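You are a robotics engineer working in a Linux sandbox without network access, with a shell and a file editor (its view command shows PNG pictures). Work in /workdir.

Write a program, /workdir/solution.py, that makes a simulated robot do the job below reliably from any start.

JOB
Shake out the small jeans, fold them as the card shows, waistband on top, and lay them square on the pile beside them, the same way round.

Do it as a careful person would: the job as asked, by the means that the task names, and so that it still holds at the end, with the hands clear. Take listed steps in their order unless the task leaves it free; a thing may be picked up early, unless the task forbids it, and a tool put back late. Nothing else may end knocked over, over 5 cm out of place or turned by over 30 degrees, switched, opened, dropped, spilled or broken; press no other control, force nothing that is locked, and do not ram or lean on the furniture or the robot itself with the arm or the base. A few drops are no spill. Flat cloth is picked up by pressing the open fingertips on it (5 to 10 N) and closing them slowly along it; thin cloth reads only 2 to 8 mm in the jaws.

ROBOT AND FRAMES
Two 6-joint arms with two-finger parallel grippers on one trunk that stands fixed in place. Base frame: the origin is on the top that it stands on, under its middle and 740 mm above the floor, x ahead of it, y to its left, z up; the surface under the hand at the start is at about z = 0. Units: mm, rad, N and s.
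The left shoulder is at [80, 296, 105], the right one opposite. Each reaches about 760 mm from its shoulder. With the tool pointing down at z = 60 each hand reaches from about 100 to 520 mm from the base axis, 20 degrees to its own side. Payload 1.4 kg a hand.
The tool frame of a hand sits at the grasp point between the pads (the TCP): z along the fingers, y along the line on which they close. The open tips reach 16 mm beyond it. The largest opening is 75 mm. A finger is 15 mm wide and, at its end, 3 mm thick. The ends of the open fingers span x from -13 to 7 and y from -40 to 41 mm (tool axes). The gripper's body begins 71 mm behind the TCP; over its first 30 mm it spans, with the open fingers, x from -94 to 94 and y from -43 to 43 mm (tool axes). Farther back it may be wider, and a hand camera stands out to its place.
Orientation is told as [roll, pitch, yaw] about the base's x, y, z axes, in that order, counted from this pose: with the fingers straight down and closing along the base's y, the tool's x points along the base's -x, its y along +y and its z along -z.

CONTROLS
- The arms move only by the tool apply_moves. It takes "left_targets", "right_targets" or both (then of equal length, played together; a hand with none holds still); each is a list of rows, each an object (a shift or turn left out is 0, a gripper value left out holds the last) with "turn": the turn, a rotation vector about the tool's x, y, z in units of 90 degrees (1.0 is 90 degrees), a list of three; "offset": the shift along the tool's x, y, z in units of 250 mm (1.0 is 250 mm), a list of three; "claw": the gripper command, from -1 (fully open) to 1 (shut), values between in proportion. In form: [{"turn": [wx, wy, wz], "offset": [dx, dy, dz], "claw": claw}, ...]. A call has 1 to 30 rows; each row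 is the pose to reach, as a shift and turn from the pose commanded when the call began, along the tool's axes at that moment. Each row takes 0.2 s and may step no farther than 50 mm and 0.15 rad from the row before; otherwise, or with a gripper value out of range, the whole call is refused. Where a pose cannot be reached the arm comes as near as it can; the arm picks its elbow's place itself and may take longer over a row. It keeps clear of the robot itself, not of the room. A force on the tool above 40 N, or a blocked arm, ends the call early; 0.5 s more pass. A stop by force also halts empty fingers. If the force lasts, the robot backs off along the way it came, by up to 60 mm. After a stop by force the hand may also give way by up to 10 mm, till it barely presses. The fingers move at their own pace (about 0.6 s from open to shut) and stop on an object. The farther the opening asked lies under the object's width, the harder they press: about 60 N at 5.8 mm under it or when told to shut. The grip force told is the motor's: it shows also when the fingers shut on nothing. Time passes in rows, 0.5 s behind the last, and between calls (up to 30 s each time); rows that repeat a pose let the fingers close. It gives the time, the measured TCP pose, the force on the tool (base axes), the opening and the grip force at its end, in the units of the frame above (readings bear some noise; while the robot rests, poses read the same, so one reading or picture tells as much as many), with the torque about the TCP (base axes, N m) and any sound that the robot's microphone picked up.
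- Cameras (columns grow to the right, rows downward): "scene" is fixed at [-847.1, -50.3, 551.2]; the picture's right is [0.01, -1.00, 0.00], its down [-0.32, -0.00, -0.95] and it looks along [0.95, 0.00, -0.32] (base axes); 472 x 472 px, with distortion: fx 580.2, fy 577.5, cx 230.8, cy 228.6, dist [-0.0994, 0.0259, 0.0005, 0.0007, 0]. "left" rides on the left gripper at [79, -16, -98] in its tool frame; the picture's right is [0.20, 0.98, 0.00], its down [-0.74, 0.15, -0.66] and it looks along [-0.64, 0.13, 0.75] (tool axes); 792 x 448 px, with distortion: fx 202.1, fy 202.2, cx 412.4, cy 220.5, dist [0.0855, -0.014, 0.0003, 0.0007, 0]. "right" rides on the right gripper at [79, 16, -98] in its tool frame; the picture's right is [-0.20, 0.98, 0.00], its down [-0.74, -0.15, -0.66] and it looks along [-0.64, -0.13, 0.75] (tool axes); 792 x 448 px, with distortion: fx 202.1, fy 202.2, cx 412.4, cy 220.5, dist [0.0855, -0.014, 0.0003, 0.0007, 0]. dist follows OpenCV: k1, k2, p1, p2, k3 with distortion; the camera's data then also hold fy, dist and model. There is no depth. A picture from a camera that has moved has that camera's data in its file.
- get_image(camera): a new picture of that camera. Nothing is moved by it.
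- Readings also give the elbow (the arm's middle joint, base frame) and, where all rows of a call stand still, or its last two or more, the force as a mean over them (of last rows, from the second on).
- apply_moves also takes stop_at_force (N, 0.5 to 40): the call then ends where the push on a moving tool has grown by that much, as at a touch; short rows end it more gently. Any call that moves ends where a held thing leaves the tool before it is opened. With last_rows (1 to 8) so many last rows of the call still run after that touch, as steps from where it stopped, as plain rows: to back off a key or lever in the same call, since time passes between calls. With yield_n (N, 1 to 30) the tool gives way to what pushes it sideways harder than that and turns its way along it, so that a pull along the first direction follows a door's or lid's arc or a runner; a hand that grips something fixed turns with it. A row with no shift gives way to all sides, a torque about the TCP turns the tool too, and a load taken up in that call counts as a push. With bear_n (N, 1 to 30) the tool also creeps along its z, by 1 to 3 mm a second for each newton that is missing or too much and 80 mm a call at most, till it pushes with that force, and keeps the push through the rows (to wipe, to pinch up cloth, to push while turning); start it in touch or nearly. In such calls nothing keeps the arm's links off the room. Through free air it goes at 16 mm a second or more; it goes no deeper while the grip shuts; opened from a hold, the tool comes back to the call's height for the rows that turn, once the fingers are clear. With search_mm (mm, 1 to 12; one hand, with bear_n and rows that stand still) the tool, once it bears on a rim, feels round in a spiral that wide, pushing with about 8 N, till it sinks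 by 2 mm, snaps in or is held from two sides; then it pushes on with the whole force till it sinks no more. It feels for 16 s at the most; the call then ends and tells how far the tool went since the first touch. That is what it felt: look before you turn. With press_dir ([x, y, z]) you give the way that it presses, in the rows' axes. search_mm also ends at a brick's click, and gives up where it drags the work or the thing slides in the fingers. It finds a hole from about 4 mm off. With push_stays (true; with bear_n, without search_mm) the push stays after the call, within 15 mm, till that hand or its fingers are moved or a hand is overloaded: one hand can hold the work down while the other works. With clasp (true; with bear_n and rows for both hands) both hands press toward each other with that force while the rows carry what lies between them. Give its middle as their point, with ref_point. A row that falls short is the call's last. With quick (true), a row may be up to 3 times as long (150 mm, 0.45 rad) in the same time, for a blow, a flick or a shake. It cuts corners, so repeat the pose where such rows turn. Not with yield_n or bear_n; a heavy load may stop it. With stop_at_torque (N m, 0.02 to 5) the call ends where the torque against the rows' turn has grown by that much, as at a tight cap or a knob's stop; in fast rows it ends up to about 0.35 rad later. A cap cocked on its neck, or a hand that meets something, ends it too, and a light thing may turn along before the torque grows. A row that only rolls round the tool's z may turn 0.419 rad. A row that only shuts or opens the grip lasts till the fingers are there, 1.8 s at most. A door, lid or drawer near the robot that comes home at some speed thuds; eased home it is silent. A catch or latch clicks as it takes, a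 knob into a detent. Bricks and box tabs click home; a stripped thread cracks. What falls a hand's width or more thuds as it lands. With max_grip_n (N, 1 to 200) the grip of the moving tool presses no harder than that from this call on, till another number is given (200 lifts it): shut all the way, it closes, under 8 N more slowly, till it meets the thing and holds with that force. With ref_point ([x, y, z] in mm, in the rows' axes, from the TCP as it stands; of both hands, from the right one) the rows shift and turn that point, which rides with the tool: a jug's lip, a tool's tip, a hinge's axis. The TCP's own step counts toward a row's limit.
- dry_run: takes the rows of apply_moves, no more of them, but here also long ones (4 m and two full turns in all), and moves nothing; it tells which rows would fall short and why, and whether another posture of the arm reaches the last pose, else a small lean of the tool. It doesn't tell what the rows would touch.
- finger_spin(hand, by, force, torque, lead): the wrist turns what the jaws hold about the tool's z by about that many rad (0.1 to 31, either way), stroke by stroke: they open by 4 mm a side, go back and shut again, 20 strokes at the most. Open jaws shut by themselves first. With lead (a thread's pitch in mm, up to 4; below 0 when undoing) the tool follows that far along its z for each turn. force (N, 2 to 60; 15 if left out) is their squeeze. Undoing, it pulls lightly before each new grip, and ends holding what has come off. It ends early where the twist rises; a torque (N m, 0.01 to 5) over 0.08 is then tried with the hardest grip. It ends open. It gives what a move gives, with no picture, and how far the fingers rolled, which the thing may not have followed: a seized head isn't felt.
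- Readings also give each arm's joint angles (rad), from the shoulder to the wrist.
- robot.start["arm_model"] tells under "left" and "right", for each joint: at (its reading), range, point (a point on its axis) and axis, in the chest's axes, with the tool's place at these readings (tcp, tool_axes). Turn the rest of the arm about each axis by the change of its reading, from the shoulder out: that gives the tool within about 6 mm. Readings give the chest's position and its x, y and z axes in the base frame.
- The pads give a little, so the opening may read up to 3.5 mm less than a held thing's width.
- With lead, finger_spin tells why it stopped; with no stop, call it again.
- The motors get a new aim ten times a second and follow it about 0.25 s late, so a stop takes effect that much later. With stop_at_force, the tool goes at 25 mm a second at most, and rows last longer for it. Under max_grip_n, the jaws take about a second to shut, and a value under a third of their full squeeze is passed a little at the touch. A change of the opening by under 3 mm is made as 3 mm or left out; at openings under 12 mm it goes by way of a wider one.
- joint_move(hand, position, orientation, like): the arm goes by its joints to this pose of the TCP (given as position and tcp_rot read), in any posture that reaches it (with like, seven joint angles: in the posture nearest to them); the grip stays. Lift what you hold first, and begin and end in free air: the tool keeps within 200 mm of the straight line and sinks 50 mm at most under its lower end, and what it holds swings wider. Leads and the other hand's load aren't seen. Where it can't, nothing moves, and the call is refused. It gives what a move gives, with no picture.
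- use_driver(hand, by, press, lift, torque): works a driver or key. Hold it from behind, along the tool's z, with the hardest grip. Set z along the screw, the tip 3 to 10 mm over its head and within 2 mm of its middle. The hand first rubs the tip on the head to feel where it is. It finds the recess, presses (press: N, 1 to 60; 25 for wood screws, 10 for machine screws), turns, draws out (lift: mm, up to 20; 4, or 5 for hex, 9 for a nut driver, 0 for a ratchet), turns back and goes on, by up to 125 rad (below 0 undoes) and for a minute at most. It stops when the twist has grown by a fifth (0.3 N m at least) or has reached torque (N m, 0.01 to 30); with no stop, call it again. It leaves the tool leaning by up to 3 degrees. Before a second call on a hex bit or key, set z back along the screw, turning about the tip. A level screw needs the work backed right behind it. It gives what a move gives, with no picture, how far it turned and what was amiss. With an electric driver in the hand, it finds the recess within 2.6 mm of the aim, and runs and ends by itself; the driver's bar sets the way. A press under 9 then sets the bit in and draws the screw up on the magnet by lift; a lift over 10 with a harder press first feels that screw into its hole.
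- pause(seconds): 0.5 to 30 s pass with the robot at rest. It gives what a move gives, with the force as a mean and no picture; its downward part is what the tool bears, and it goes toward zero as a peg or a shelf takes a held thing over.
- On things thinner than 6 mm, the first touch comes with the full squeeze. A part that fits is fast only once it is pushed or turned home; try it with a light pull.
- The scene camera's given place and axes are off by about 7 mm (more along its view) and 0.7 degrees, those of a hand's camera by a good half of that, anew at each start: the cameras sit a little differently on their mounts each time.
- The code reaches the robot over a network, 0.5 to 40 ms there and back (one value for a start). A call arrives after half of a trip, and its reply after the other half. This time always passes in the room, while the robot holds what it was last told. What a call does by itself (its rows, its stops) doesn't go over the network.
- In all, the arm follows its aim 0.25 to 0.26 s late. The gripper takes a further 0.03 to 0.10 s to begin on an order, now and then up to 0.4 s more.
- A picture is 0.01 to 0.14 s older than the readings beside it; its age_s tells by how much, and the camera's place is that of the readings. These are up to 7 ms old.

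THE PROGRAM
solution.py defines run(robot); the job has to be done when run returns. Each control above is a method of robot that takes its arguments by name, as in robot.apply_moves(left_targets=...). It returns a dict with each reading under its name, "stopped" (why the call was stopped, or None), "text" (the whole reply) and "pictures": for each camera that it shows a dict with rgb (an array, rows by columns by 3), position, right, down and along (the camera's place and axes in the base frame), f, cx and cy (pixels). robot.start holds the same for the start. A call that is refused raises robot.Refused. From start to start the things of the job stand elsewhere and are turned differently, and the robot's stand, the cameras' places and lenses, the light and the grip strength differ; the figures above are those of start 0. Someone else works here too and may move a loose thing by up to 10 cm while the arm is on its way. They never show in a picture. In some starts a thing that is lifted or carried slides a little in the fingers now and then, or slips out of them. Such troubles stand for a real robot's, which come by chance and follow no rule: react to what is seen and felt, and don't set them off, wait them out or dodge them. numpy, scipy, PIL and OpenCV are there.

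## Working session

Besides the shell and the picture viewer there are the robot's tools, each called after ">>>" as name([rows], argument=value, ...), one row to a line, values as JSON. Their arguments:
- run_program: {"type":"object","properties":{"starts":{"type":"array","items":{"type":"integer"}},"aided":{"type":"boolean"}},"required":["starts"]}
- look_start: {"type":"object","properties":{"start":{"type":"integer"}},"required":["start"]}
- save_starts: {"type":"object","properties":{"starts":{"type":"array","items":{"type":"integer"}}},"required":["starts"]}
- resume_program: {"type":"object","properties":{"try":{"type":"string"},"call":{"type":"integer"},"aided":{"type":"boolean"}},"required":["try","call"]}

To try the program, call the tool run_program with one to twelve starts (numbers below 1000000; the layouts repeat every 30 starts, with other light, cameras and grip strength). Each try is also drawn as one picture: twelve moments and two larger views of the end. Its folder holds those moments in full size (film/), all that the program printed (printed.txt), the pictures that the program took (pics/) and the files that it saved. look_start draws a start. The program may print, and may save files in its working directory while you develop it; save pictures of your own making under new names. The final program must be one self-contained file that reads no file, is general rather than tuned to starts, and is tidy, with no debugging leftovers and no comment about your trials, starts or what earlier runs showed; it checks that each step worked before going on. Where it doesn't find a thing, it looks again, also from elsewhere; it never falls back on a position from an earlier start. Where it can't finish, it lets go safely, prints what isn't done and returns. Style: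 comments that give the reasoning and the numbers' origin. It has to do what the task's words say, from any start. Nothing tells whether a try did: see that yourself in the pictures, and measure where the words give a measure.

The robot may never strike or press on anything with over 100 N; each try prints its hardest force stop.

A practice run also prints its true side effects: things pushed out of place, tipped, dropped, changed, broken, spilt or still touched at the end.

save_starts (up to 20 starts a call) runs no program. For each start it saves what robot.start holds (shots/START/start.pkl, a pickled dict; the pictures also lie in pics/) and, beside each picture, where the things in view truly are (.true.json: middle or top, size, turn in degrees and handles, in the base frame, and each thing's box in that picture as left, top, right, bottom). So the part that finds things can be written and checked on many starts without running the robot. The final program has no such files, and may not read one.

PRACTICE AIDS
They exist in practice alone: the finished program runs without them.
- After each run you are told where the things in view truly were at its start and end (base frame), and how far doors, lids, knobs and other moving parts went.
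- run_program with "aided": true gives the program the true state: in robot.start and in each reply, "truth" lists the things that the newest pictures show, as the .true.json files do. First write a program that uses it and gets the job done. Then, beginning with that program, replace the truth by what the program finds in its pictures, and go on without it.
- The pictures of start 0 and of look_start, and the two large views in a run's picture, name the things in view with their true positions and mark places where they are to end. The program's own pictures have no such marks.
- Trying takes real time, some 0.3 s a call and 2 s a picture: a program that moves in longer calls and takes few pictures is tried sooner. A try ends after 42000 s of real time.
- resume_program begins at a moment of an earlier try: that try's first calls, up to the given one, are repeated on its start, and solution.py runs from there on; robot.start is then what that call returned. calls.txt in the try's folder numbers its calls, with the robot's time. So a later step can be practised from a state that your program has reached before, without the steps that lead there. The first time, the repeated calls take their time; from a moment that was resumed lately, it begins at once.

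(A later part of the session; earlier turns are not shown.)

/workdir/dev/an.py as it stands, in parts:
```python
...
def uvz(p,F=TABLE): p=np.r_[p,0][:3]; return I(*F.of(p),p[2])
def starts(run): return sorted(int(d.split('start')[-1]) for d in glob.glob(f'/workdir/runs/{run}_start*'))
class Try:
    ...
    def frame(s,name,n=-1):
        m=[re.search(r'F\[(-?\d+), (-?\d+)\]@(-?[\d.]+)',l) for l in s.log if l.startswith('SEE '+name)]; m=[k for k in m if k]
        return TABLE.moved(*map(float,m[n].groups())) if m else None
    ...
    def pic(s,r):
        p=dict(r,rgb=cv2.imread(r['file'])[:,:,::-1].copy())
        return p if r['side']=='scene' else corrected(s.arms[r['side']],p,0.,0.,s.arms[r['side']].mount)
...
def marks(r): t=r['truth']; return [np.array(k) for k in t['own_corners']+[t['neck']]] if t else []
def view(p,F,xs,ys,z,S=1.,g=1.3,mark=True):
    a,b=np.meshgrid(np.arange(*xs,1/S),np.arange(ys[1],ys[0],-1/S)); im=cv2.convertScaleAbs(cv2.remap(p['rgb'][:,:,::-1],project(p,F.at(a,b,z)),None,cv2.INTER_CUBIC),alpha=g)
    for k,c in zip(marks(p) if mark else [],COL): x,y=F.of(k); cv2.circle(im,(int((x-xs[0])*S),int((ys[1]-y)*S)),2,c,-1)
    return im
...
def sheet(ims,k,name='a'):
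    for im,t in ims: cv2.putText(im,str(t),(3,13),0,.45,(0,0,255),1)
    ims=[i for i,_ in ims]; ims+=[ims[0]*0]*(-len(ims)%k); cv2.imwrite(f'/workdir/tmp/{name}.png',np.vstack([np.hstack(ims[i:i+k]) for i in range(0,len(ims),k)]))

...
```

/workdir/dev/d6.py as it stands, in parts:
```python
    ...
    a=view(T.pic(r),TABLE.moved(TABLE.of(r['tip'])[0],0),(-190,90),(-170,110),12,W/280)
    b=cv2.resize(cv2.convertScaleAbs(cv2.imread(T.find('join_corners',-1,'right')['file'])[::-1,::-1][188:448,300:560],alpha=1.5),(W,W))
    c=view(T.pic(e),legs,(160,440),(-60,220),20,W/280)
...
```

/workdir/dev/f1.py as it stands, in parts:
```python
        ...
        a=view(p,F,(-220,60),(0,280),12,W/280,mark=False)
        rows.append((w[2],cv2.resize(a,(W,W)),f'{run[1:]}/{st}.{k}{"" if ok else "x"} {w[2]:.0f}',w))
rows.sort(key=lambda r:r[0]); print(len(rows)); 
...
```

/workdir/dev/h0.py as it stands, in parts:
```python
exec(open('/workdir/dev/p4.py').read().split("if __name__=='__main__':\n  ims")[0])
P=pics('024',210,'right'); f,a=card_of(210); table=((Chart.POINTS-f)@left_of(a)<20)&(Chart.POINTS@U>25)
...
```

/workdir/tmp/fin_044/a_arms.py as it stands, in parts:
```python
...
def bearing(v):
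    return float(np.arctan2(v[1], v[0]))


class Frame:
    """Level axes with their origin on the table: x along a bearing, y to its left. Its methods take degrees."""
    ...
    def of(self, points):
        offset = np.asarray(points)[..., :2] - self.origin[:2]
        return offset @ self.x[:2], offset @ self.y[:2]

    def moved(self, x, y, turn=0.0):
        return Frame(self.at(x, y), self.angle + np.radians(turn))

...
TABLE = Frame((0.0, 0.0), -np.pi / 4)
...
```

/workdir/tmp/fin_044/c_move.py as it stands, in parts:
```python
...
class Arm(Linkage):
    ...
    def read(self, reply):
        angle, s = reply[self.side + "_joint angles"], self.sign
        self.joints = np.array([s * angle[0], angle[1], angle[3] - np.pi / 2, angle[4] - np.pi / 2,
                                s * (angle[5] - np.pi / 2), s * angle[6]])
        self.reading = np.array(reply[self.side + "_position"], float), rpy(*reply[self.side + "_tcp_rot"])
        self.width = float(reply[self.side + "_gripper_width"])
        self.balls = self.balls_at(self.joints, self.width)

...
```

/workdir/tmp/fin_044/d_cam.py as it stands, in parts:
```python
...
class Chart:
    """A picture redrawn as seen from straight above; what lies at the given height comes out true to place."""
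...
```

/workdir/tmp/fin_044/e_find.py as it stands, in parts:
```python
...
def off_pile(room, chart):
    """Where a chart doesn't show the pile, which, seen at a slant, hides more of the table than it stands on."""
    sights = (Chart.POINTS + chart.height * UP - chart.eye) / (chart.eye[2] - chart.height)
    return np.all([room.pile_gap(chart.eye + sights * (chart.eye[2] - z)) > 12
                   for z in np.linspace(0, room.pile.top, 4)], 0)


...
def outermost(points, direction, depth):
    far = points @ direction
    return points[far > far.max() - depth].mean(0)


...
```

View /workdir/tmp/a.png

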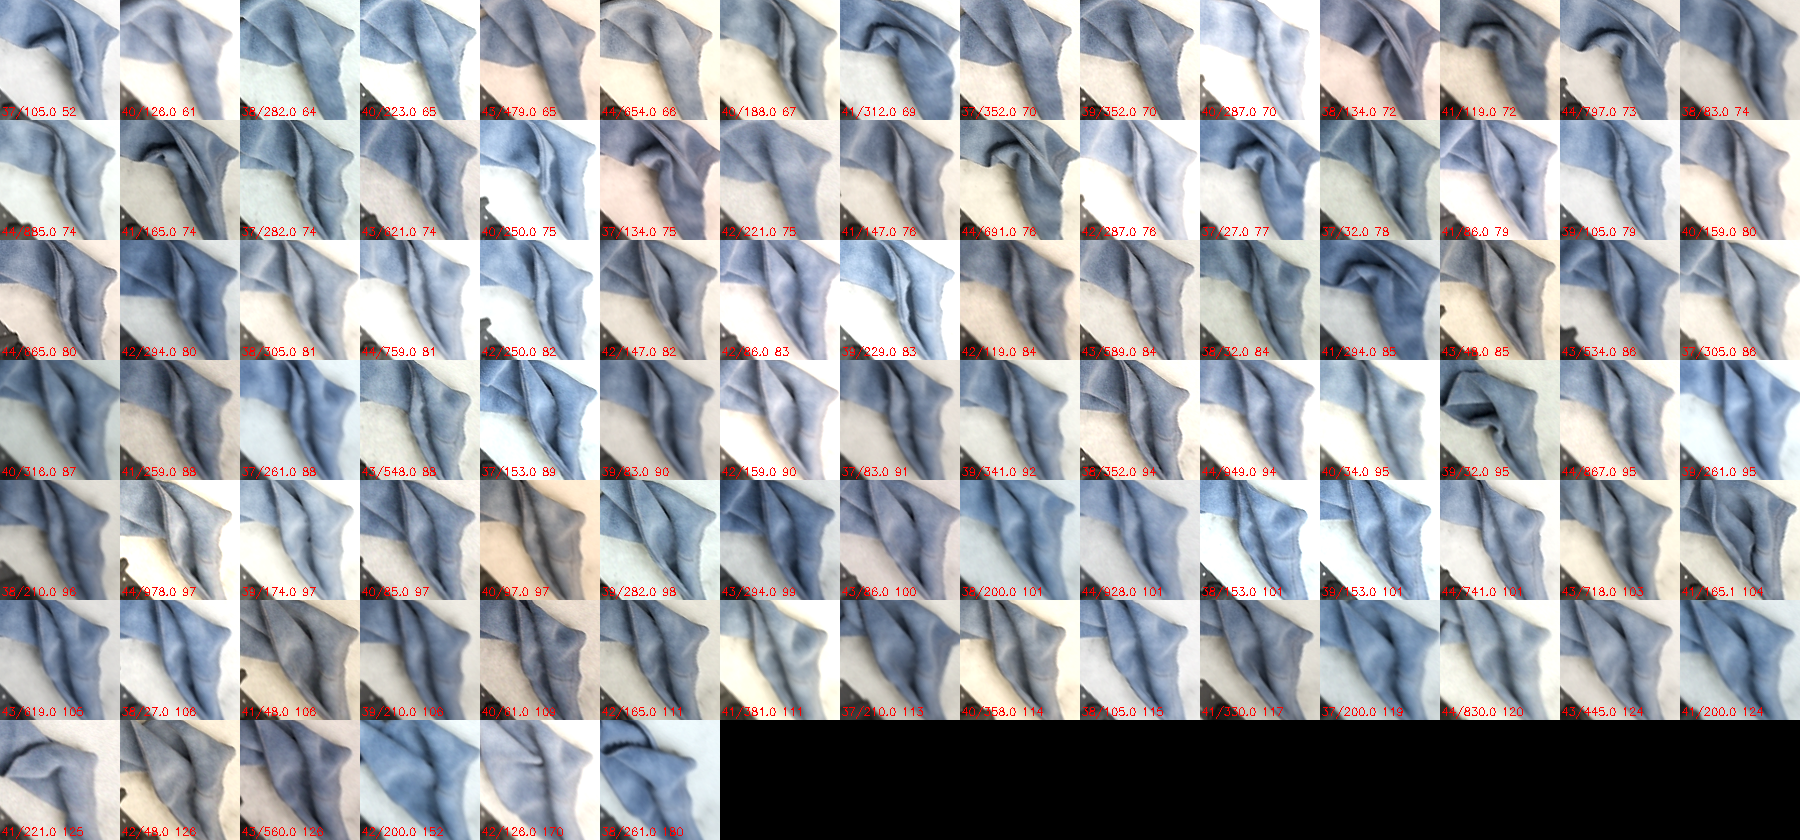

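```bash
cd /workdir; cat dev/x2.py | head -50; cat > dev/f2.py <<'E'
exec(open('/workdir/dev/an.py').read())
import collections
for run in ['029']:
  for st in starts(run)[:2]:
    T=Try(run,st); print(st,[(r['tag'],r['side'][0]) for r in T.rec if 'spread' in r['tag'] or 'halve' in r['tag']][:14])
E
python3 dev/f2.py
```

```text
def peel_end(arm,axes):
    if length(axes.at(-265,71)-arm.base)>140: return axes.at(-265,71)
    far,angles,r=[(235,range(165,260,2),150),(262,range(125,0,-2),170),(267,range(103,0,-2),170)][N%3]
    a=next(a for a in angles if length(axes.moved(0,0,a).at(far,0)-arm.base)>r); e=axes.moved(0,0,a).at(far,0); log('PEEL',N%3,a,uvz(e)); return e
VL={1:[(200,105,480,80,-10),(320,120,340,70,-50),(420,125,235,90,-85),(440,10,185,90,-70),(455,-80,130,90,-55),(462,-150,40,90,-50)],
    3:[(200,105,480,110,-10),(320,120,340,110,-50),(425,120,215,105,-85),(445,10,165,95,-70),(455,-95,90,90,-55),(465,-185,35,90,-50)],
    5:[(220,115,480,110,-10),(380,130,350,110,-45),(520,130,235,120,-70),(505,20,170,120,-70),(480,-80,110,105,-60),(470,-170,35,90,-50)],
    6:[(200,105,480,60,-10),(350,120,340,50,-50),(480,135,200,60,-80),(430,40,150,70,-75),(420,-70,110,80,-60),(470,-170,35,90,-50)]}
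def spread(arm):
    for j in range(4):
        v=[1,3,5,6][(N+j)%4]; lay=VL[v]; shake(arm); snap('k','right')
        way = arm.plan([hanging(*k, 0.5, 11) for k in lay[:2]] + [hanging(*k) for k in lay[2:-1]] + [hanging(*lay[-1], (10, 2, 2), 3)])
        for part in (way[:2],way[2:3],way[3:4],way[4:]): arm.follow(part,36); snap('k','right')
        r=free_corner(arm.room,arm.other.picture()); log('LAY',v,I(length(np.subtract(*REC[-1]['truth']['own_corners'][2:]))),show(r))
        if j<3: arm.follow(arm.plan([hanging(430, -20, 250, 90, -50, 0.5, 10), hanging(300, 60, 480, 85, -10, 0.5, 10), ALOFT]))
    raise Trouble('stop')
2 [('spread+hang', 'l'), ('spread+hang', 's'), ('spread+k', 'r'), ('spread+f', 'l'), ('spread+k', 'r'), ('spread+f', 'l'), ('spread+k', 'r'), ('spread+f', 'l'), ('spread+k', 'r'), ('spread+f', 'l'), ('spread+k', 'r'), ('spread', 'l'), ('spread+f', 'l'), ('spread+hang', 'l')]
32 [('spread+hang', 'l'), ('spread+hang', 's'), ('spread+k', 'r'), ('spread+f', 'l'), ('spread+k', 'r'), ('spread+f', 'l'), ('spread+k', 'r'), ('spread+f', 'l'), ('spread+k', 'r'), ('spread+f', 'l'), ('spread+k', 'r'), ('spread', 'l'), ('spread+f', 'l'), ('spread+hang', 'l')]
```

```bash
cd /workdir; cat > dev/f2.py <<'E'
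exec(open('/workdir/dev/an.py').read())
ims=[];W=120
for run in ['029']:
  for st in starts(run):
    T=Try(run,st); R=[r for r in T.rec if r['tag']=='spread' and r['side']=='left']; V=[l.split()[1] for l in T.log if l.startswith('LAY')]
    if len(R)<4: continue
    for r,v in zip(R,V):
        F=Frame(r['tip'],TABLE.angle); ims.append((cv2.resize(view(T.pic(r),F,(-220,60),(0,280),12,W/280,mark=False),(W,W)),f'{st} V{v}'))
sheet(ims,12)
E
python3 dev/f2.py
```

```text
(no output)
```

View /workdir/tmp/a.png

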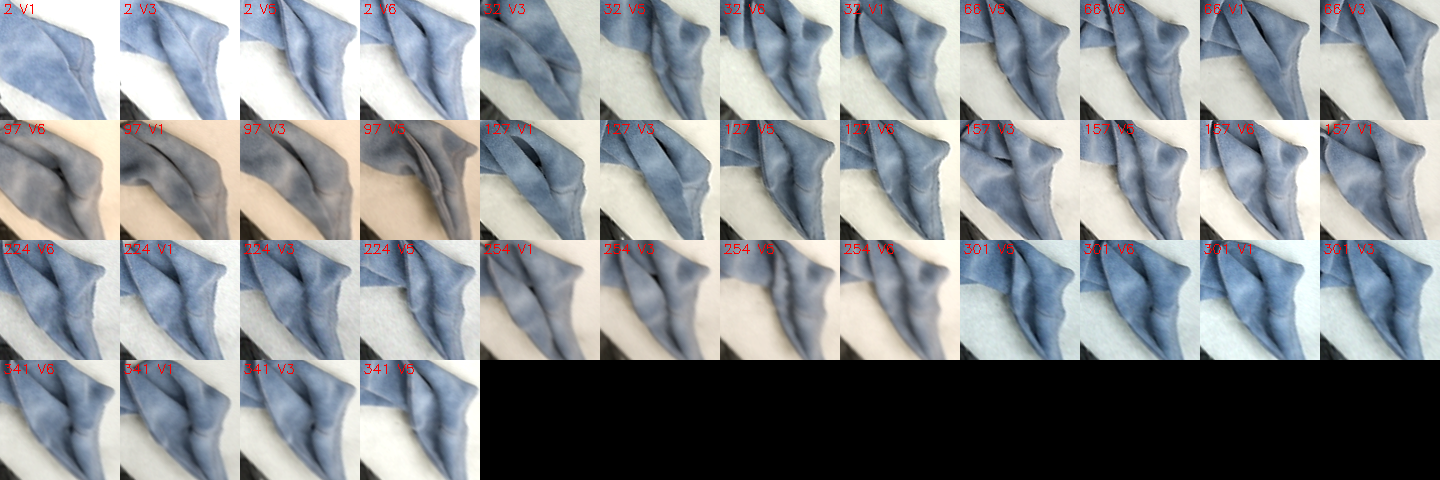

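```bash
cd /workdir; cat > dev/f3.py <<'E'
exec(open('/workdir/dev/an.py').read())
ODD='40/126 38/282 40/223 43/479 44/654 37/352 39/352 42/221 41/312 38/134 41/119 44/797 37/134 44/691 37/27 41/294 39/32 41/165 37/105 41/221 42/200 42/126 38/261'.split()
def all_spreads(runs='037 038 039 040 041 042 043 044'.split()):
  out=[]
  for run in runs:
    for st in starts(run):
      T=Try(run,st); idx=[i for i,r in enumerate(T.rec) if r['tag']=='spread' and r['side']=='left']
      for k,i in enumerate(idx):
        J=[r for r in T.rec[i:] if r['tag']=='join_corners' and r['side']=='right'][:3]; n=f'{run[1:]}/{st}'
        if len(J)==3: out.append(dict(T=T,name=n,odd=ODD.index(n) if n in ODD and k==0 else 99,L=T.rec[i],J=J,i=i))
  return sorted(out,key=lambda o:o['odd'])
if __name__=='__main__' and len(sys.argv)>1:
  j=int(sys.argv[1]); S=all_spreads()
  sheet([(cv2.resize(cv2.convertScaleAbs(cv2.imread(o['J'][j]['file'])[::-1,::-1][130:448,220:700],alpha=1.4),(222,147),interpolation=cv2.INTER_AREA),o['name']) for o in S[:23]+S[23::2][:33]],8)
E
python3 dev/f3.py 0
```

```text
(no output)
```

View /workdir/tmp/a.png

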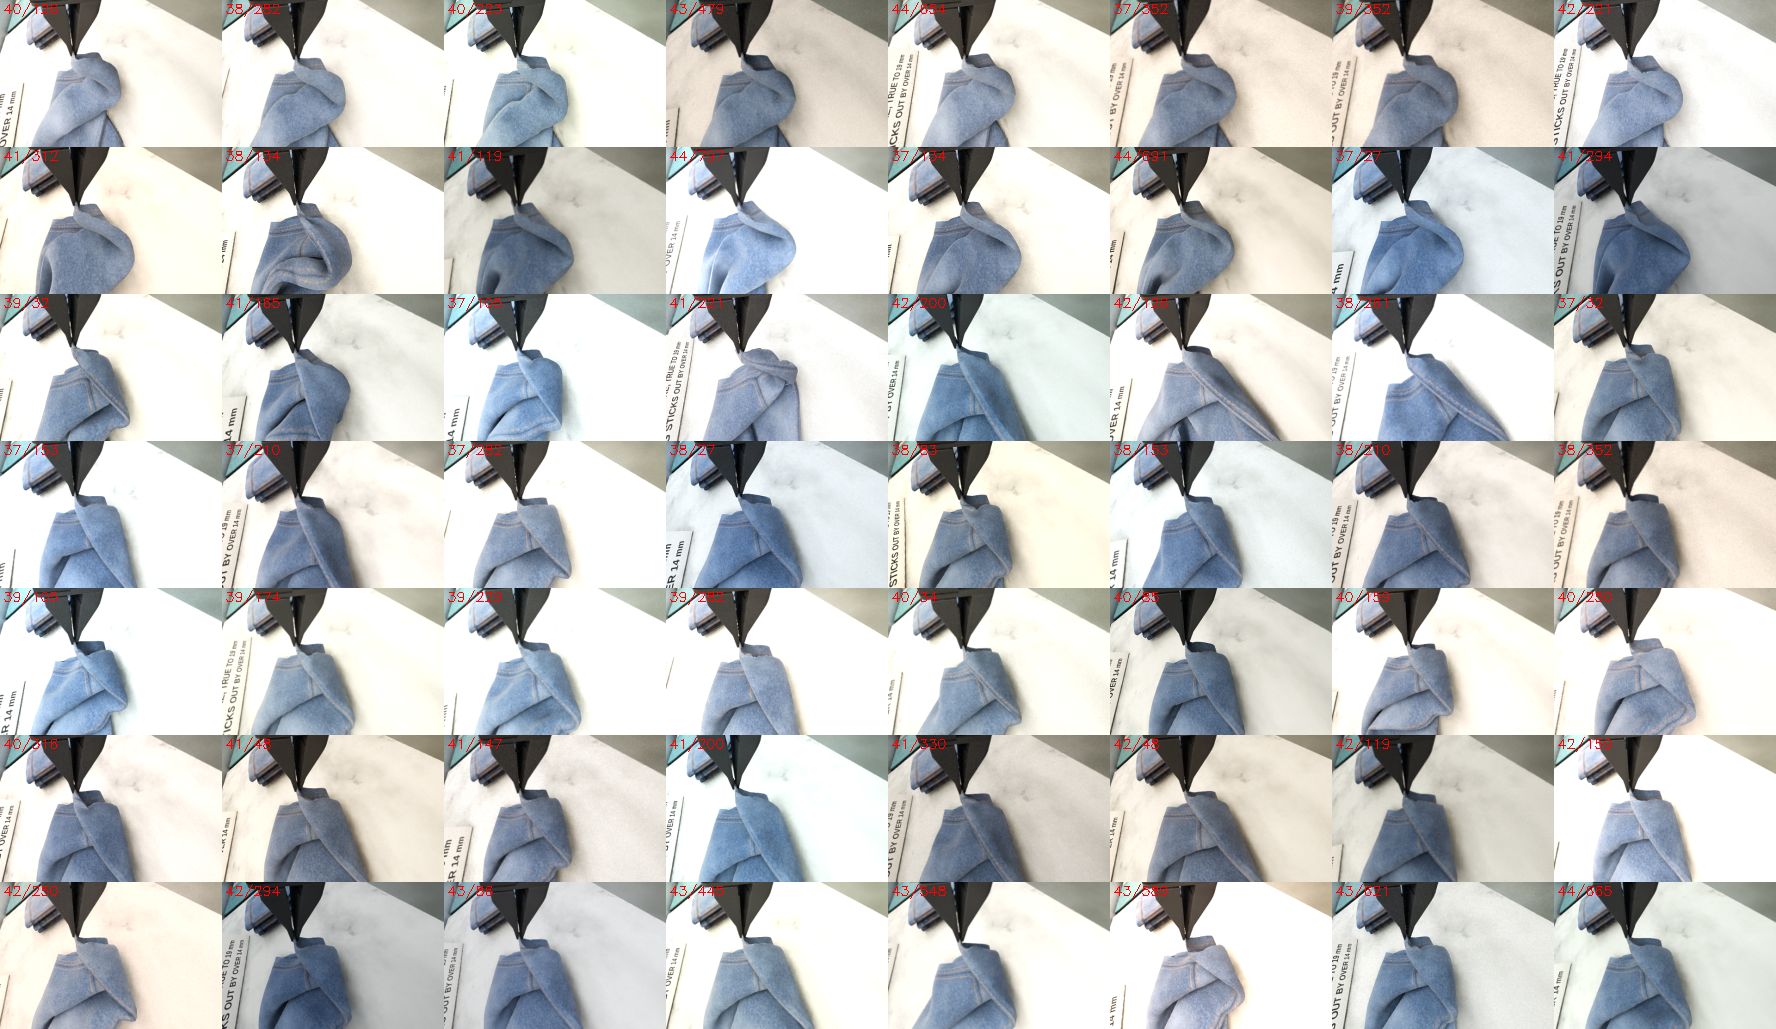

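```bash
cd /workdir; cat > dev/f4.py <<'E'
import sys; A=sys.argv[1:]; sys.argv=sys.argv[:1]
exec(open('/workdir/dev/f3.py').read())
S=all_spreads(); im=np.full((500,1500,3),255,np.uint8); out=[]
for o in S:
  f=[]
  for j in range(3):
    r=o['J'][j]; p=o['T'].pic(r); ch=Chart(p,(50.,40.,35.)[j]); F=Frame(r['tip'],TABLE.angle)
    m=ndimage.binary_opening(ch.denim,iterations=2)&off_pile(o['T'].room,ch); x,y=F.of(Chart.POINTS[m]); k=(x>-160)&(x<30)&(y<0); x,y=x[k],y[k]
    xs=np.arange(-160,30,4); e=np.array([y[abs(x-a)<2.1].min(initial=0) for a in xs])
    cv2.polylines(im,[np.int32(np.c_[(xs+170)*2.4+500*j,-e*2.4])],False,(0,0,255) if o['odd']<16 else (0,160,255) if o['odd']<99 else (160,160,0),1)
    f.append(x[y<y.min()+2.5].mean())
  out.append((f[0],o['name']+('*' if o['odd']<16 else '?' if o['odd']<99 else '')))
print(' '.join('%s:%.0f'%(n,v) for v,n in sorted(out,reverse=True)[:40])); cv2.imwrite('/workdir/tmp/a.png',im)
E
python3 dev/f4.py
```

```text
40/34:-20 40/159:-20 37/282:-22 40/97:-22 39/261:-22 40/188:-22 40/287:-23 38/352:-23 41/259:-24 44/759:-24 39/341:-24 37/305:-25 42/287:-26 40/61:-26 43/548:-26 38/210:-26 44/978:-27 44/885:-27 41/147:-27 44/741:-27 39/210:-27 42/294:-27 37/261:-27 42/119:-27 42/250:-28 38/83:-28 39/105:-28 43/621:-29 40/250:-29 38/32:-29 37/83:-30 39/174:-30 43/48:-30 39/32?:-30 37/32:-30 43/445:-31 39/83:-32 43/534:-32 38/153:-32 39/229:-32
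```

View /workdir/tmp/a.png

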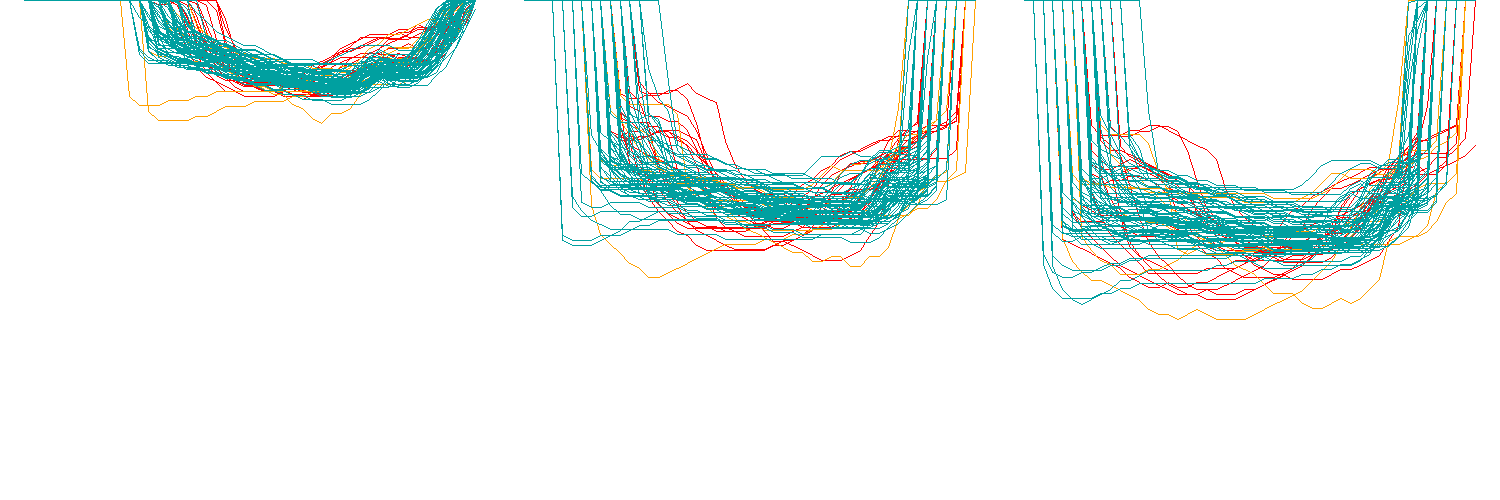

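```bash
cd /workdir; cat > dev/f4.py <<'E'
import sys; A=sys.argv[1:]; sys.argv=sys.argv[:1]
exec(open('/workdir/dev/f3.py').read())
S=all_spreads(); res={}
for o in S:
  for j in range(3):
    r=o['J'][j]; p=o['T'].pic(r); ch=Chart(p,30.); F=Frame(r['tip'],TABLE.angle)
    P=Chart.POINTS[ndimage.binary_opening(ch.denim,iterations=2)&off_pile(o['T'].room,ch)]; x,y=F.of(P); P=P[(x>-190)&(x<30)&(y<40)]
    for a in (15,20,25,30,35,40): res.setdefault((j,a),[]).append(F.of(outermost(P,F.moved(0,0,-90-a).x,3))[0])
odd=np.array([o['odd']<16 for o in S]); nor=np.array([o['odd']==99 for o in S]); q=~odd&~nor
for k,v in res.items():
    v=np.array(v); print(k,'odd',I(np.percentile(v[odd],[0,10,50,100])),'normal',I(np.percentile(v[nor],[0,50,80,90,100])),'?',I(v[q]))
E
python3 dev/f4.py
```

```text
(0, 15) odd [-70, -69, -56, -36] normal [-103, -59, -44, -39, -23] ? [-77, -56, -41, -34, -93, -113, -103]
(0, 20) odd [-72, -72, -59, -43] normal [-107, -80, -68, -60, -42] ? [-84, -58, -43, -36, -101, -114, -103]
(0, 25) odd [-75, -75, -62, -49] normal [-109, -91, -82, -77, -66] ? [-88, -60, -49, -45, -104, -114, -104]
(0, 30) odd [-78, -76, -66, -55] normal [-110, -96, -86, -83, -75] ? [-91, -62, -61, -65, -105, -114, -104]
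(0, 35) odd [-90, -79, -71, -58] normal [-110, -98, -88, -86, -77] ? [-92, -63, -78, -84, -106, -114, -105]
(0, 40) odd [-107, -81, -75, -60] normal [-110, -99, -89, -87, -78] ? [-94, -66, -90, -95, -107, -114, -105]
(1, 15) odd [-88, -84, -65, -34] normal [-144, -102, -73, -64, -35] ? [-81, -64, -79, -37, -120, -130, -109]
(1, 20) odd [-91, -87, -67, -40] normal [-145, -112, -94, -84, -64] ? [-83, -71, -92, -47, -125, -132, -110]
(1, 25) odd [-93, -90, -69, -44] normal [-145, -115, -101, -93, -85] ? [-85, -78, -97, -53, -128, -133, -111]
(1, 30) odd [-122, -95, -82, -50] normal [-145, -116, -103, -95, -88] ? [-86, -80, -98, -61, -129, -133, -114]
(1, 35) odd [-122, -110, -88, -56] normal [-145, -118, -104, -96, -90] ? [-87, -84, -99, -81, -130, -134, -116]
(1, 40) odd [-122, -120, -96, -59] normal [-145, -119, -106, -98, -91] ? [-88, -96, -103, -111, -130, -134, -118]
(2, 15) odd [-109, -103, -72, -50] normal [-145, -121, -97, -76, -33] ? [-92, -102, -94, -40, -127, -135, -119]
(2, 20) odd [-130, -107, -74, -54] normal [-146, -123, -110, -100, -65] ? [-94, -105, -132, -44, -130, -135, -120]
(2, 25) odd [-135, -125, -90, -55] normal [-147, -126, -114, -103, -96] ? [-94, -117, -135, -49, -133, -137, -121]
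(2, 30) odd [-137, -132, -102, -57] normal [-147, -129, -115, -105, -99] ? [-94, -125, -137, -57, -134, -137, -123]
(2, 35) odd [-137, -134, -114, -69] normal [-148, -129, -116, -107, -99] ? [-95, -133, -138, -66, -134, -137, -125]
(2, 40) odd [-141, -136, -125, -83] normal [-148, -129, -119, -109, -100] ? [-95, -135, -138, -90, -134, -137, -127]
```

```bash
cd /workdir; cat dev/c5.py; python3 dev/c5.py 039 040 041 042 043 044 | head -80
```

```text
# offset of halves by stage (|A-neck|-|B-neck|, and along the length), hem corners in the hang
exec(open('/workdir/dev/an.py').read())
for run in sys.argv[1:]:
  for st in starts(run):
    T=Try(run,st); legs=T.frame('find_legs'); o=[]
    e=T.find('lay_on_pile.look_at_jeans',0)
    if e is None: continue
    for tag,n,c in (('join_corners+f',-1,'left'),('hoist+f',-1,'left'),('grip_flat+f',1,'left'),('grip_flat+sq',1,'left')):
        r=T.find(tag,n,c)
        if r and r['truth']:
            m=marks(r); o.append('%4d%4d%4d'%tuple((m[3]-m[2])@r['turn']))
        else: o.append(' '*12)
    m=[np.array(uvz(k,legs)) for k in marks(e)]
    h=T.find('draw_out+hang',0,'scene'); hm=marks(h); d=T.find('draw_out',0,'left'); dm=marks(d); l0=T.frame('find_legs',0)
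    print(run[1:],'%3d'%st,'|'.join(o),'|end%4d%4d'%tuple((m[3]-m[2])[:2]),'|curl%4d'%((hm[4]-h['tip'])@h['turn'])[1],'|A%4d%4d B%4d%4d'%(*TABLE.of(hm[0]-h['tip']),*TABLE.of(hm[1]-h['tip'])),'|A%4d B%4d%4d'%(l0.of(dm[0])[1],*l0.of(dm[1])))
39  32    9   1  13|  11   1  11|  12   1  11|   7  10  15 |end   4   4 |curl  79 |A  11 -21 B  36 -37 |A  19 B  31   2
39  83   -1   2   9|   2   3   9|   3   2   9|  13  18  21 |end   2   0 |curl  69 |A  -1 -64 B  63 -40 |A  12 B  26  39
39 153    5   2   5|   7   2   0|   7   2   0|   6   8   0 |end   9  -6 |curl  81 |A  15 -48 B  51 -39 |A   5 B 101  81
39 174    7   2   3|  10   2  -2|   9   2  -3|   6   8  -5 |end   9 -10 |curl  83 |A   6 -39 B  38 -39 |A  11 B 101  63
39 210   -2   2   9|   1   4   8|   1   3   7|   5  15  12 |end   5  -1 |curl  67 |A  11 -43 B  47 -37 |A  22 B  97  46
39 229   -3   2  -4|  -2   1  -8|  -2   2  -8|  -8   5  -6 |end  -1 -15 |curl  86 |A   2 -18 B  32 -13 |A  10 B  31  23
39 261    0   1   9|   0   2   5|   2   3   6|  -1  12   4 |end  18 -14 |curl  86 |A  11 -51 B  37 -41 |A  17 B  53  36
39 282    1   2  17|   1   1  15|   0   2  15|   1  10  15 |end   4   8 |curl  75 |A  10 -27 B  45 -47 |A  10 B  41   8
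39 341    2   4   8|   4   4   6|   4   4   7|  31  25  40 |end  12  19 |curl  38 |A  15 -57 B  57 -52 |A  11 B  28   6
39 352    2   3  16|  11   0  20|   7   4  18|  10   9  15 |end   9   8 |curl  71 |A  -1 -36 B  49 -20 |A  14 B  26  42
40  34   -5   3   0|  -4   2  -6|  -3   2  -6|  10  30  19 |end   3 -12 |curl  68 |A  13 -54 B  52 -33 |A  10 B  38  22
40  61    0   2  10|   0   3  12|   0   3  12|  26  24  33 |end   1   0 |curl  53 |A   8 -45 B  43 -49 |A  24 B  38  15
40  85    0   2  17|   1   3  14|   0   3  12|   1  13  12 |end   5  -4 |curl  82 |A  14 -57 B  47 -30 |A   9 B  34  36
40  97   -3   5   4|   0   2   9|   0   3   9|   5  17  15 |end   1   2 |curl  71 |A  12 -61 B  48 -56 |A  12 B  16  11
40 126    4   1  17|   4   3  13|   5   3  13|   1   8  14 |end   7   5 |curl -16 |A   4 -20 B  46  -7 |A   8 B  42  21
40 159    5   3   8|   7   3   1|   7   3   0|   5  10  -2 |end   9 -13 |curl  66 |A  63  24 B  61 -45 |A 118 B  59   2
40 188   -2   2   8|   0   2   4|   1   2   3|   0   7   4 |end   3  -7 |curl  78 |A  12 -52 B  50 -31 |A   2 B  24  19
40 223    0   1  18|   1   1  17|   0   4  17|   0   6  16 |end   0  15 |curl  37 |A  17 -57 B  50 -57 |A  15 B  24   2
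40 250   -5   4   7|  -1   3   8|  -5   2   9|   0   5  11 |end  -3  -4 |curl  67 |A  -9 -80 B  62 -45 |A   4 B  32  25
40 287   -9   2 -14|  -7   1 -18|  -7   1 -18| -11   1 -19 |end   4 -29 |curl  70 |A  38 -23 B  57  -8 |A   4 B 112  94
40 316    4   2  25|   4   0  24|   3   2  24|   2  12  24 |end   5  14 |curl  71 |A  13 -32 B  53 -27 |A   8 B  37   8
40 358   10   3   5|  11   2   0|  12   2  -1|  10   8   2 |end  11  -2 |curl  85 |A  -3 -29 B  29 -30 |A  24 B  51  38
41  48   -1   3  14|  -3   4  18|   0   4  18|   1  16  15 |end   0  -4 |curl -41 |A  20 -27 B  57   6 |A  49 B  80  78
41  86   -6   3   7|  -6   1   5|  -7   1   5|  -2   6   7 |end  -2  -2 |curl  61 |A  11 -61 B  62 -44 |A  10 B  21  28
41 119    3   0  22|   4   1  19|   4   1  19|   1   6  19 |end   0  21 |curl -37 |A  -1 -34 B  32  -5 |A   1 B  33  65
41 147    5   2   7|   7   2   3|   7   2   2|   4   9   2 |end   8  -3 |curl  76 |A  45   6 B  36 -44 |A  65 B  45  14
41 165  -10   4   2|  -7   3  -2|  -6   2  -2| -11   8  -7 |end   6 -29 |curl -29 |A  19 -19 B  60 -19 |A   9 B  80 123
41 200    2   3  15|   9   1  21|   2   3  22|   5  11  22 |end  17   8 |curl  65 |A  68   5 B  48 -81 |A 102 B  17  13
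41 221   -5   2   6|  -4   3   2|  -4   3   2|  -6   8   1 |end  -1  -8 |curl -36 |A   7 -33 B  44 -26 |A   6 B  28   2
41 259    1   1   5|   2   1   0|   3   2   0|  -2   6   0 |end   4  -7 |curl  82 |A   2 -22 B  33 -17 |A   9 B  25  25
41 294    2   4  27|   7   2  29|   7   3  29|   9   7  32 |end  15  18 |curl -21 |A   5 -31 B  54 -19 |A  12 B  42  12
41 312    0   2  24|   4   1  23|   1   4  23|   4   8  23 |end   5   8 |curl  72 |A   2 -43 B  46 -29 |A   9 B  22  15
41 330    0   1  20|   6   3  21|   3   3  22|  12  15  27 |end   1   7 |curl  66 |A   4 -45 B  51 -35 |A  15 B  34   8
41 381    0   1  12|   0   2   7|   0   2   7|   0  10   8 |end   1   0 |curl  76 |A   3 -52 B  43 -37 |A   8 B  50  48
42  48   -2   3  12|   0   1  14|  -4   2  12|  -1  15  13 |end  25  -2 |curl  80 |A  21 -44 B  50 -24 |A  12 B  11  35
42  86    2   2  -3|   2   1  -9|   4   1 -10|   4   6  -8 |end   5 -14 |curl  89 |A  36 -61 B  61 -39 |A   0 B  25  20
42 119    3   2   6|   5   3   1|   6   2   0|   4   5  -4 |end   6  -8 |curl  71 |A  11 -52 B  30 -16 |A   1 B  32  35
42 126    1   2  14|   4   3   9|   4   3   9|   0   8  11 |end   0   5 |curl  76 |A  -4 -14 B  24 -17 |A  11 B  33  12
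42 147    7   3  10|   9   2  10|  11   2  11|   6  11   7 |end   5   1 |curl  45 |A  -6 -11 B  30 -24 |A  23 B   3   5
42 159    0   4  15|   2   0  13|   1   2  12|   7  17  21 |end   2  19 |curl  31 |A  12  -3 B  24 -37 |A  67 B  13   1
42 165   -2   2  -8|  -1   1 -13|  -2   0 -14|  -4   8  -8 |end   3 -14 |curl  71 |A  15 -40 B  43 -38 |A  47 B  21  22
42 200    6   3  11|   6   2   9|   8   2   9|   9   8   9 |end  13   0 |curl  84 |A  35   5 B  43 -51 |A  68 B  34   8
42 221    1   3  13|   2   2  14|   2   3  14|   1  11  16 |end  -3   9 |curl  59 |A -21 -46 B  38 -29 |A   5 B  24  17
42 250    1   2   5|   4   2   4|   4   3   5|   3   6   8 |end   1  -5 |curl  64 |A  17 -49 B  48 -30 |A  13 B  19  32
42 287    0   3  18|   3   3  13|   4   3  12|   2   5  10 |end   6   1 |curl  50 |A  21 -27 B  46 -21 |A   3 B  20  12
42 294    6   3  11|   8   2  11|   8   3  12|  12   8   8 |end  13   3 |curl  92 |A  31 -26 B  50 -33 |A  11 B  55  20
43  48   -1   2  -5|  -1   1 -11|  -1   2 -12|   0   8 -11 |end   8 -24 |curl  94 |A  36 -20 B  59  -9 |A   6 B  20  28
43  86   -2   3  14|   3   1  17|  -1   3  17|   6  11  21 |end  -2   8 |curl  53 |A -24 -69 B  49 -55 |A   0 B  11  26
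43 294   -3   2  14|  -4   1   8|  -6   3   8|  -5  10  10 |end  -2  -6 |curl  68 |A -18 -25 B  39 -25 |A  12 B  25  10
43 445   -1   3   9|   3   1  12|   0   4  12|   2   8  13 |end   6   2 |curl  74 |A  12 -43 B  49 -41 |A   3 B  40  17
43 479   -2   3  19|   5  -2  18|   0   3  20|   3   7  20 |end   3   7 |curl  70 |A -14 -64 B  27 -30 |A   0 B  17  34
43 534   -1   0  26|   2   0  25|   2   2  26|   5   9  28 |end   2  12 |curl  81 |A   6 -45 B  57 -17 |A   9 B  37  33
43 548    0   2   6|   1   2   2|   3   2   3|   0   4   0 |end  10  -8 |curl  69 |A  29 -43 B  49 -27 |A   0 B  17  20
43 560    7   2  15|  12   1  14|   8   3  18|  13  10  18 |end  11   7 |curl  79 |A  -6 -23 B  45 -43 |A  40 B  34   7
43 589   -5   3  -4|  -6   2 -11|  -4   1 -11|  -6   7 -12 |end   9 -25 |curl  93 |A   0 -32 B  25 -28 |A   6 B  21  15
43 619    7   3   9|  10   2   5|  11   3   5|  20  17  18 |end  13   7 |curl  71 |A  -1 -46 B  35 -54 |A  27 B  61  35
43 621    5   3  20|   6   4  17|   6   4  17|   7  12  18 |end  10   4 |curl  87 |A  41  38 B  56 -31 |A 116 B  98  76
43 718    5   2   7|   5   2   3|   6   2   3|   6   8   4 |end  10  -4 |curl  96 |A  14 -24 B  49 -30 |A  22 B  23  15
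44 654    7   2  19|  10   3  14|  10   3  14|   6   9  18 |end   4   9 |curl  88 |A  22 -13 B  40  -5 |A  12 B  27  20
44 665    5   3   4|   4   3  -4|   5   2  -3|   9   6   6 |end  10  -8 |curl  65 |A  11 -71 B  44 -56 |A   0 B  28  11
44 691  -11   4  13|  -7   2  20|  -8   4  18|  -5  11  21 |end  35 -12 |curl  90 |A  41 -67 B  67 -12 |A   4 B  21  48
44 741    0   3   2|   1   2  -3|   2   2  -4|   4  15   6 |end   6  -5 |curl  68 |A   2 -59 B  43 -31 |A   3 B  47  43
44 759   10   2   0|  11   1  -6|  10   0  -8|  15  12  -4 |end  17  -7 |curl  79 |A  10 -61 B  60 -36 |A   0 B  66  38
44 797   -4   2  17|  -2   3  19|  -1   3  17|  -2  13  12 |end  21 -12 |curl  87 |A  31 -23 B  50  -3 |A   0 B  39  22
44 830   12   2   6|  14   2  -1|  16   1   0|  13   7   0 |end  13  -5 |curl  79 |A  14 -28 B  35 -20 |A   9 B  41  18
44 867    2   4   3|   5   2  -2|   5   2  -2|   4   9   1 |end   9 -11 |curl  95 |A   4 -27 B  39 -18 |A   8 B  33  12
44 885   -1   2   5|   0   2   2|   0   3   3|  20  25  27 |end   6  -9 |curl  65 |A  11 -49 B  44 -20 |A   6 B  29  39
44 928    0   1  -4|   2   1  -9|   3   1  -9|  -5   5  -5 |end   4 -12 |curl  88 |A -21 -14 B  14 -11 |A   8 B  35  17
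44 949    7   2  -2|   5   0  -7|   6   0  -8|   5   9  -4 |end  21 -20 |curl 100 |A  24 -29 B  47 -25 |A  12 B  25  17
44 978    0   3  12|   1   2  11|   2   2  10|   9  18  11 |end  14   9 |curl  82 |A  13 -22 B  41 -22 |A  17 B  52  40
```

```bash
cd /workdir; cat > dev/f5.py <<'E'
import sys; A=sys.argv[1:]; sys.argv=sys.argv[:1]
exec(open('/workdir/dev/f3.py').read())
S=all_spreads('037 038 039 040 041 042 043'.split()); X=[]; ims=[]
for o in S:
    T=o['T']; r=o['J'][2]; h=[k for k in T.rec[o['i']:] if k['tag']=='hoist+f' and k['truth']]
    if not h or not r['truth'] or o['odd']<16: continue
    h=h[0]; m=marks(r); n=marks(h); F=Frame(r['tip'],bearing(r['turn'][:,1]))
    v=np.r_[F.of(m[2]),m[2][2]-r['tip'][2],F.of(m[3]),((n[2]-h['tip'])@h['turn'])[[0,2]],((n[3]-h['tip'])@h['turn'])[[0,2]]]
    X.append(np.r_[v,v[7]-v[5],v[8]-v[6]])
    ims.append((X[-1][-1],cv2.resize(cv2.convertScaleAbs(cv2.imread(r['file'])[::-1,::-1][218:338,320:440],alpha=1.5),(150,150)),'%s %.0f'%(o['name'],X[-1][-1])))
X=np.array(X); names='Bs Bl Bz As Al | Bx Bz Ax Az | dx dz'; print(names); print(X.mean(0)); print(X.std(0)); print((np.corrcoef(X.T)*100).round().astype(int))
ims.sort(key=lambda r:r[0]); sheet([r[1:] for r in ims[:12]+ims[-12:]],12)
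E
python3 dev/f5.py
```

```text
Bs Bl Bz As Al | Bx Bz Ax Az | dx dz
[ -1.2 -10.7   5.7  21.4 -16.1  -0.   -0.4   2.9   6.8   2.9   7.2]
[1.  2.3 4.9 5.9 4.1 4.7 5.7 6.2 8.3 5.2 9.8]
[[100  48 -55 -35  -3  23  31  14  -5  -5 -22]
 [ 48 100 -47   1  20  68  41  29 -23 -27 -43]
 [-55 -47 100  21  -3 -50 -52 -15  19  29  46]
 [-35   1  21 100   6   3 -16  -7 -25 -11 -12]
 [ -3  20  -3   6 100  27  10  22 -12   2 -16]
 [ 23  68 -50   3  27 100  51  57 -26 -24 -52]
 [ 31  41 -52 -16  10  51 100  15   6 -29 -53]
 [ 14  29 -15  -7  22  57  15 100   2  66  -6]
 [ -5 -23  19 -25 -12 -26   6   2 100  27  81]
 [ -5 -27  29 -11   2 -24 -29  66  27 100  40]
 [-22 -43  46 -12 -16 -52 -53  -6  81  40 100]]
```

View /workdir/tmp/a.png

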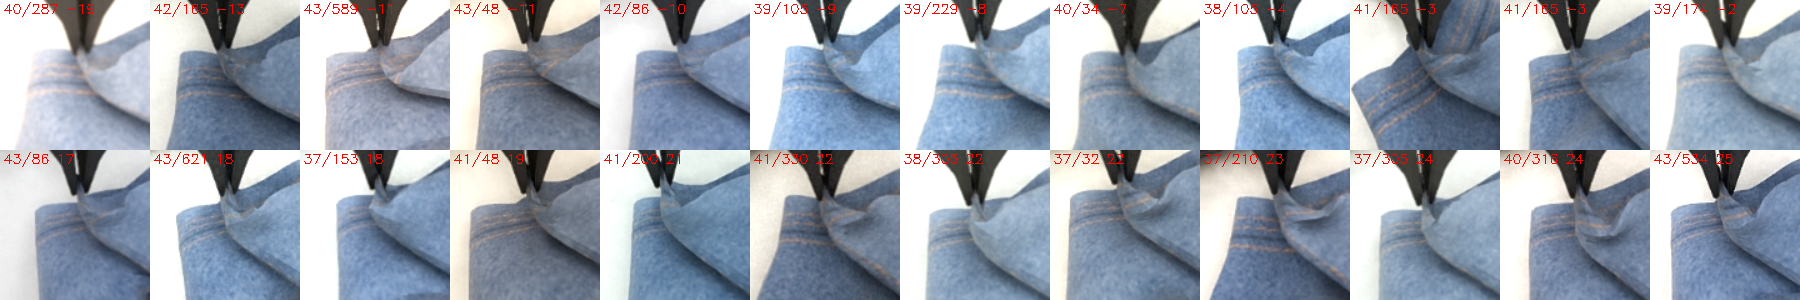

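```bash
cd /workdir; cat > dev/f6.py <<'E'
# L view at the band's landing, sorted by how far the neck lies beyond the tip
exec(open('/workdir/dev/an.py').read())
def landings(runs='037 038 039 040 041 042 043 044'.split()):
  out=[]
  for run in runs:
    for st in starts(run):
      T=Try(run,st); idx=[i for i,r in enumerate(T.rec) if r['tag']=='fold_waist_back+free' and r['side']=='left']
      if not idx: continue
      r=[k for k in T.rec[:idx[-1]] if k['side']=='left' and k['tag'].startswith('fold_waist_back')][-1]; legs=T.frame('find_legs')
      if not r['truth']: continue
      out.append(dict(T=T,r=r,legs=legs,name=f'{run[1:]}/{st}',neck=np.array(uvz(marks(r)[4],legs)),tip=np.array(uvz(r['tip'],legs)),free=T.rec[idx[-1]]))
  return sorted(out,key=lambda o:o['neck'][1]-o['tip'][1])
if len(sys.argv)>1:
  S=landings(); print(' '.join('%s:%d'%(o['name'],o['neck'][1]-o['tip'][1]) for o in S))
  sheet([(view(o['T'].pic(o['r']),o['legs'],(130,430),(-40,220),22,.73),'%s %d'%(o['name'],o['neck'][1]-o['tip'][1])) for o in S[:24]+S[30::7][:8]],8)
E
python3 dev/f6.py 1
```

```text
38/32:-113 41/119:20 37/27:30 44/797:31 42/86:33 42/294:35 41/165:38 38/134:39 44/691:39 44/949:44 38/153:47 40/287:47 38/210:48 42/287:48 37/105:49 43/534:49 40/126:50 42/48:50 38/200:51 38/282:51 38/352:51 44/978:51 39/261:53 43/589:53 37/261:54 38/105:54 37/153:55 43/48:55 37/134:56 43/548:56 37/210:57 40/316:57 44/928:58 37/32:59 41/294:59 41/330:59 42/119:59 42/126:59 42/147:59 43/294:59 38/261:60 39/229:60 39/341:60 42/221:60 43/621:60 44/867:60 37/83:61 38/83:61 40/188:61 44/665:61 39/153:62 40/85:62 40/159:62 40/223:62 41/48:62 41/200:62 41/221:62 43/479:62 37/305:63 38/305:63 39/210:63 39/282:63 41/381:63 44/885:63 37/282:64 39/174:64 40/61:64 40/358:64 41/312:64 44/654:64 39/32:65 39/83:65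 39/352:65 40/34:65 42/200:65 43/445:65 43/718:65 44/741:65 44/830:66 41/259:67 43/86:67 43/619:67 44/759:67 37/200:68 37/352:68 40/97:68 42/159:68 42/250:68 43/560:68 41/147:69 42/165:69 40/250:72 41/86:74
```

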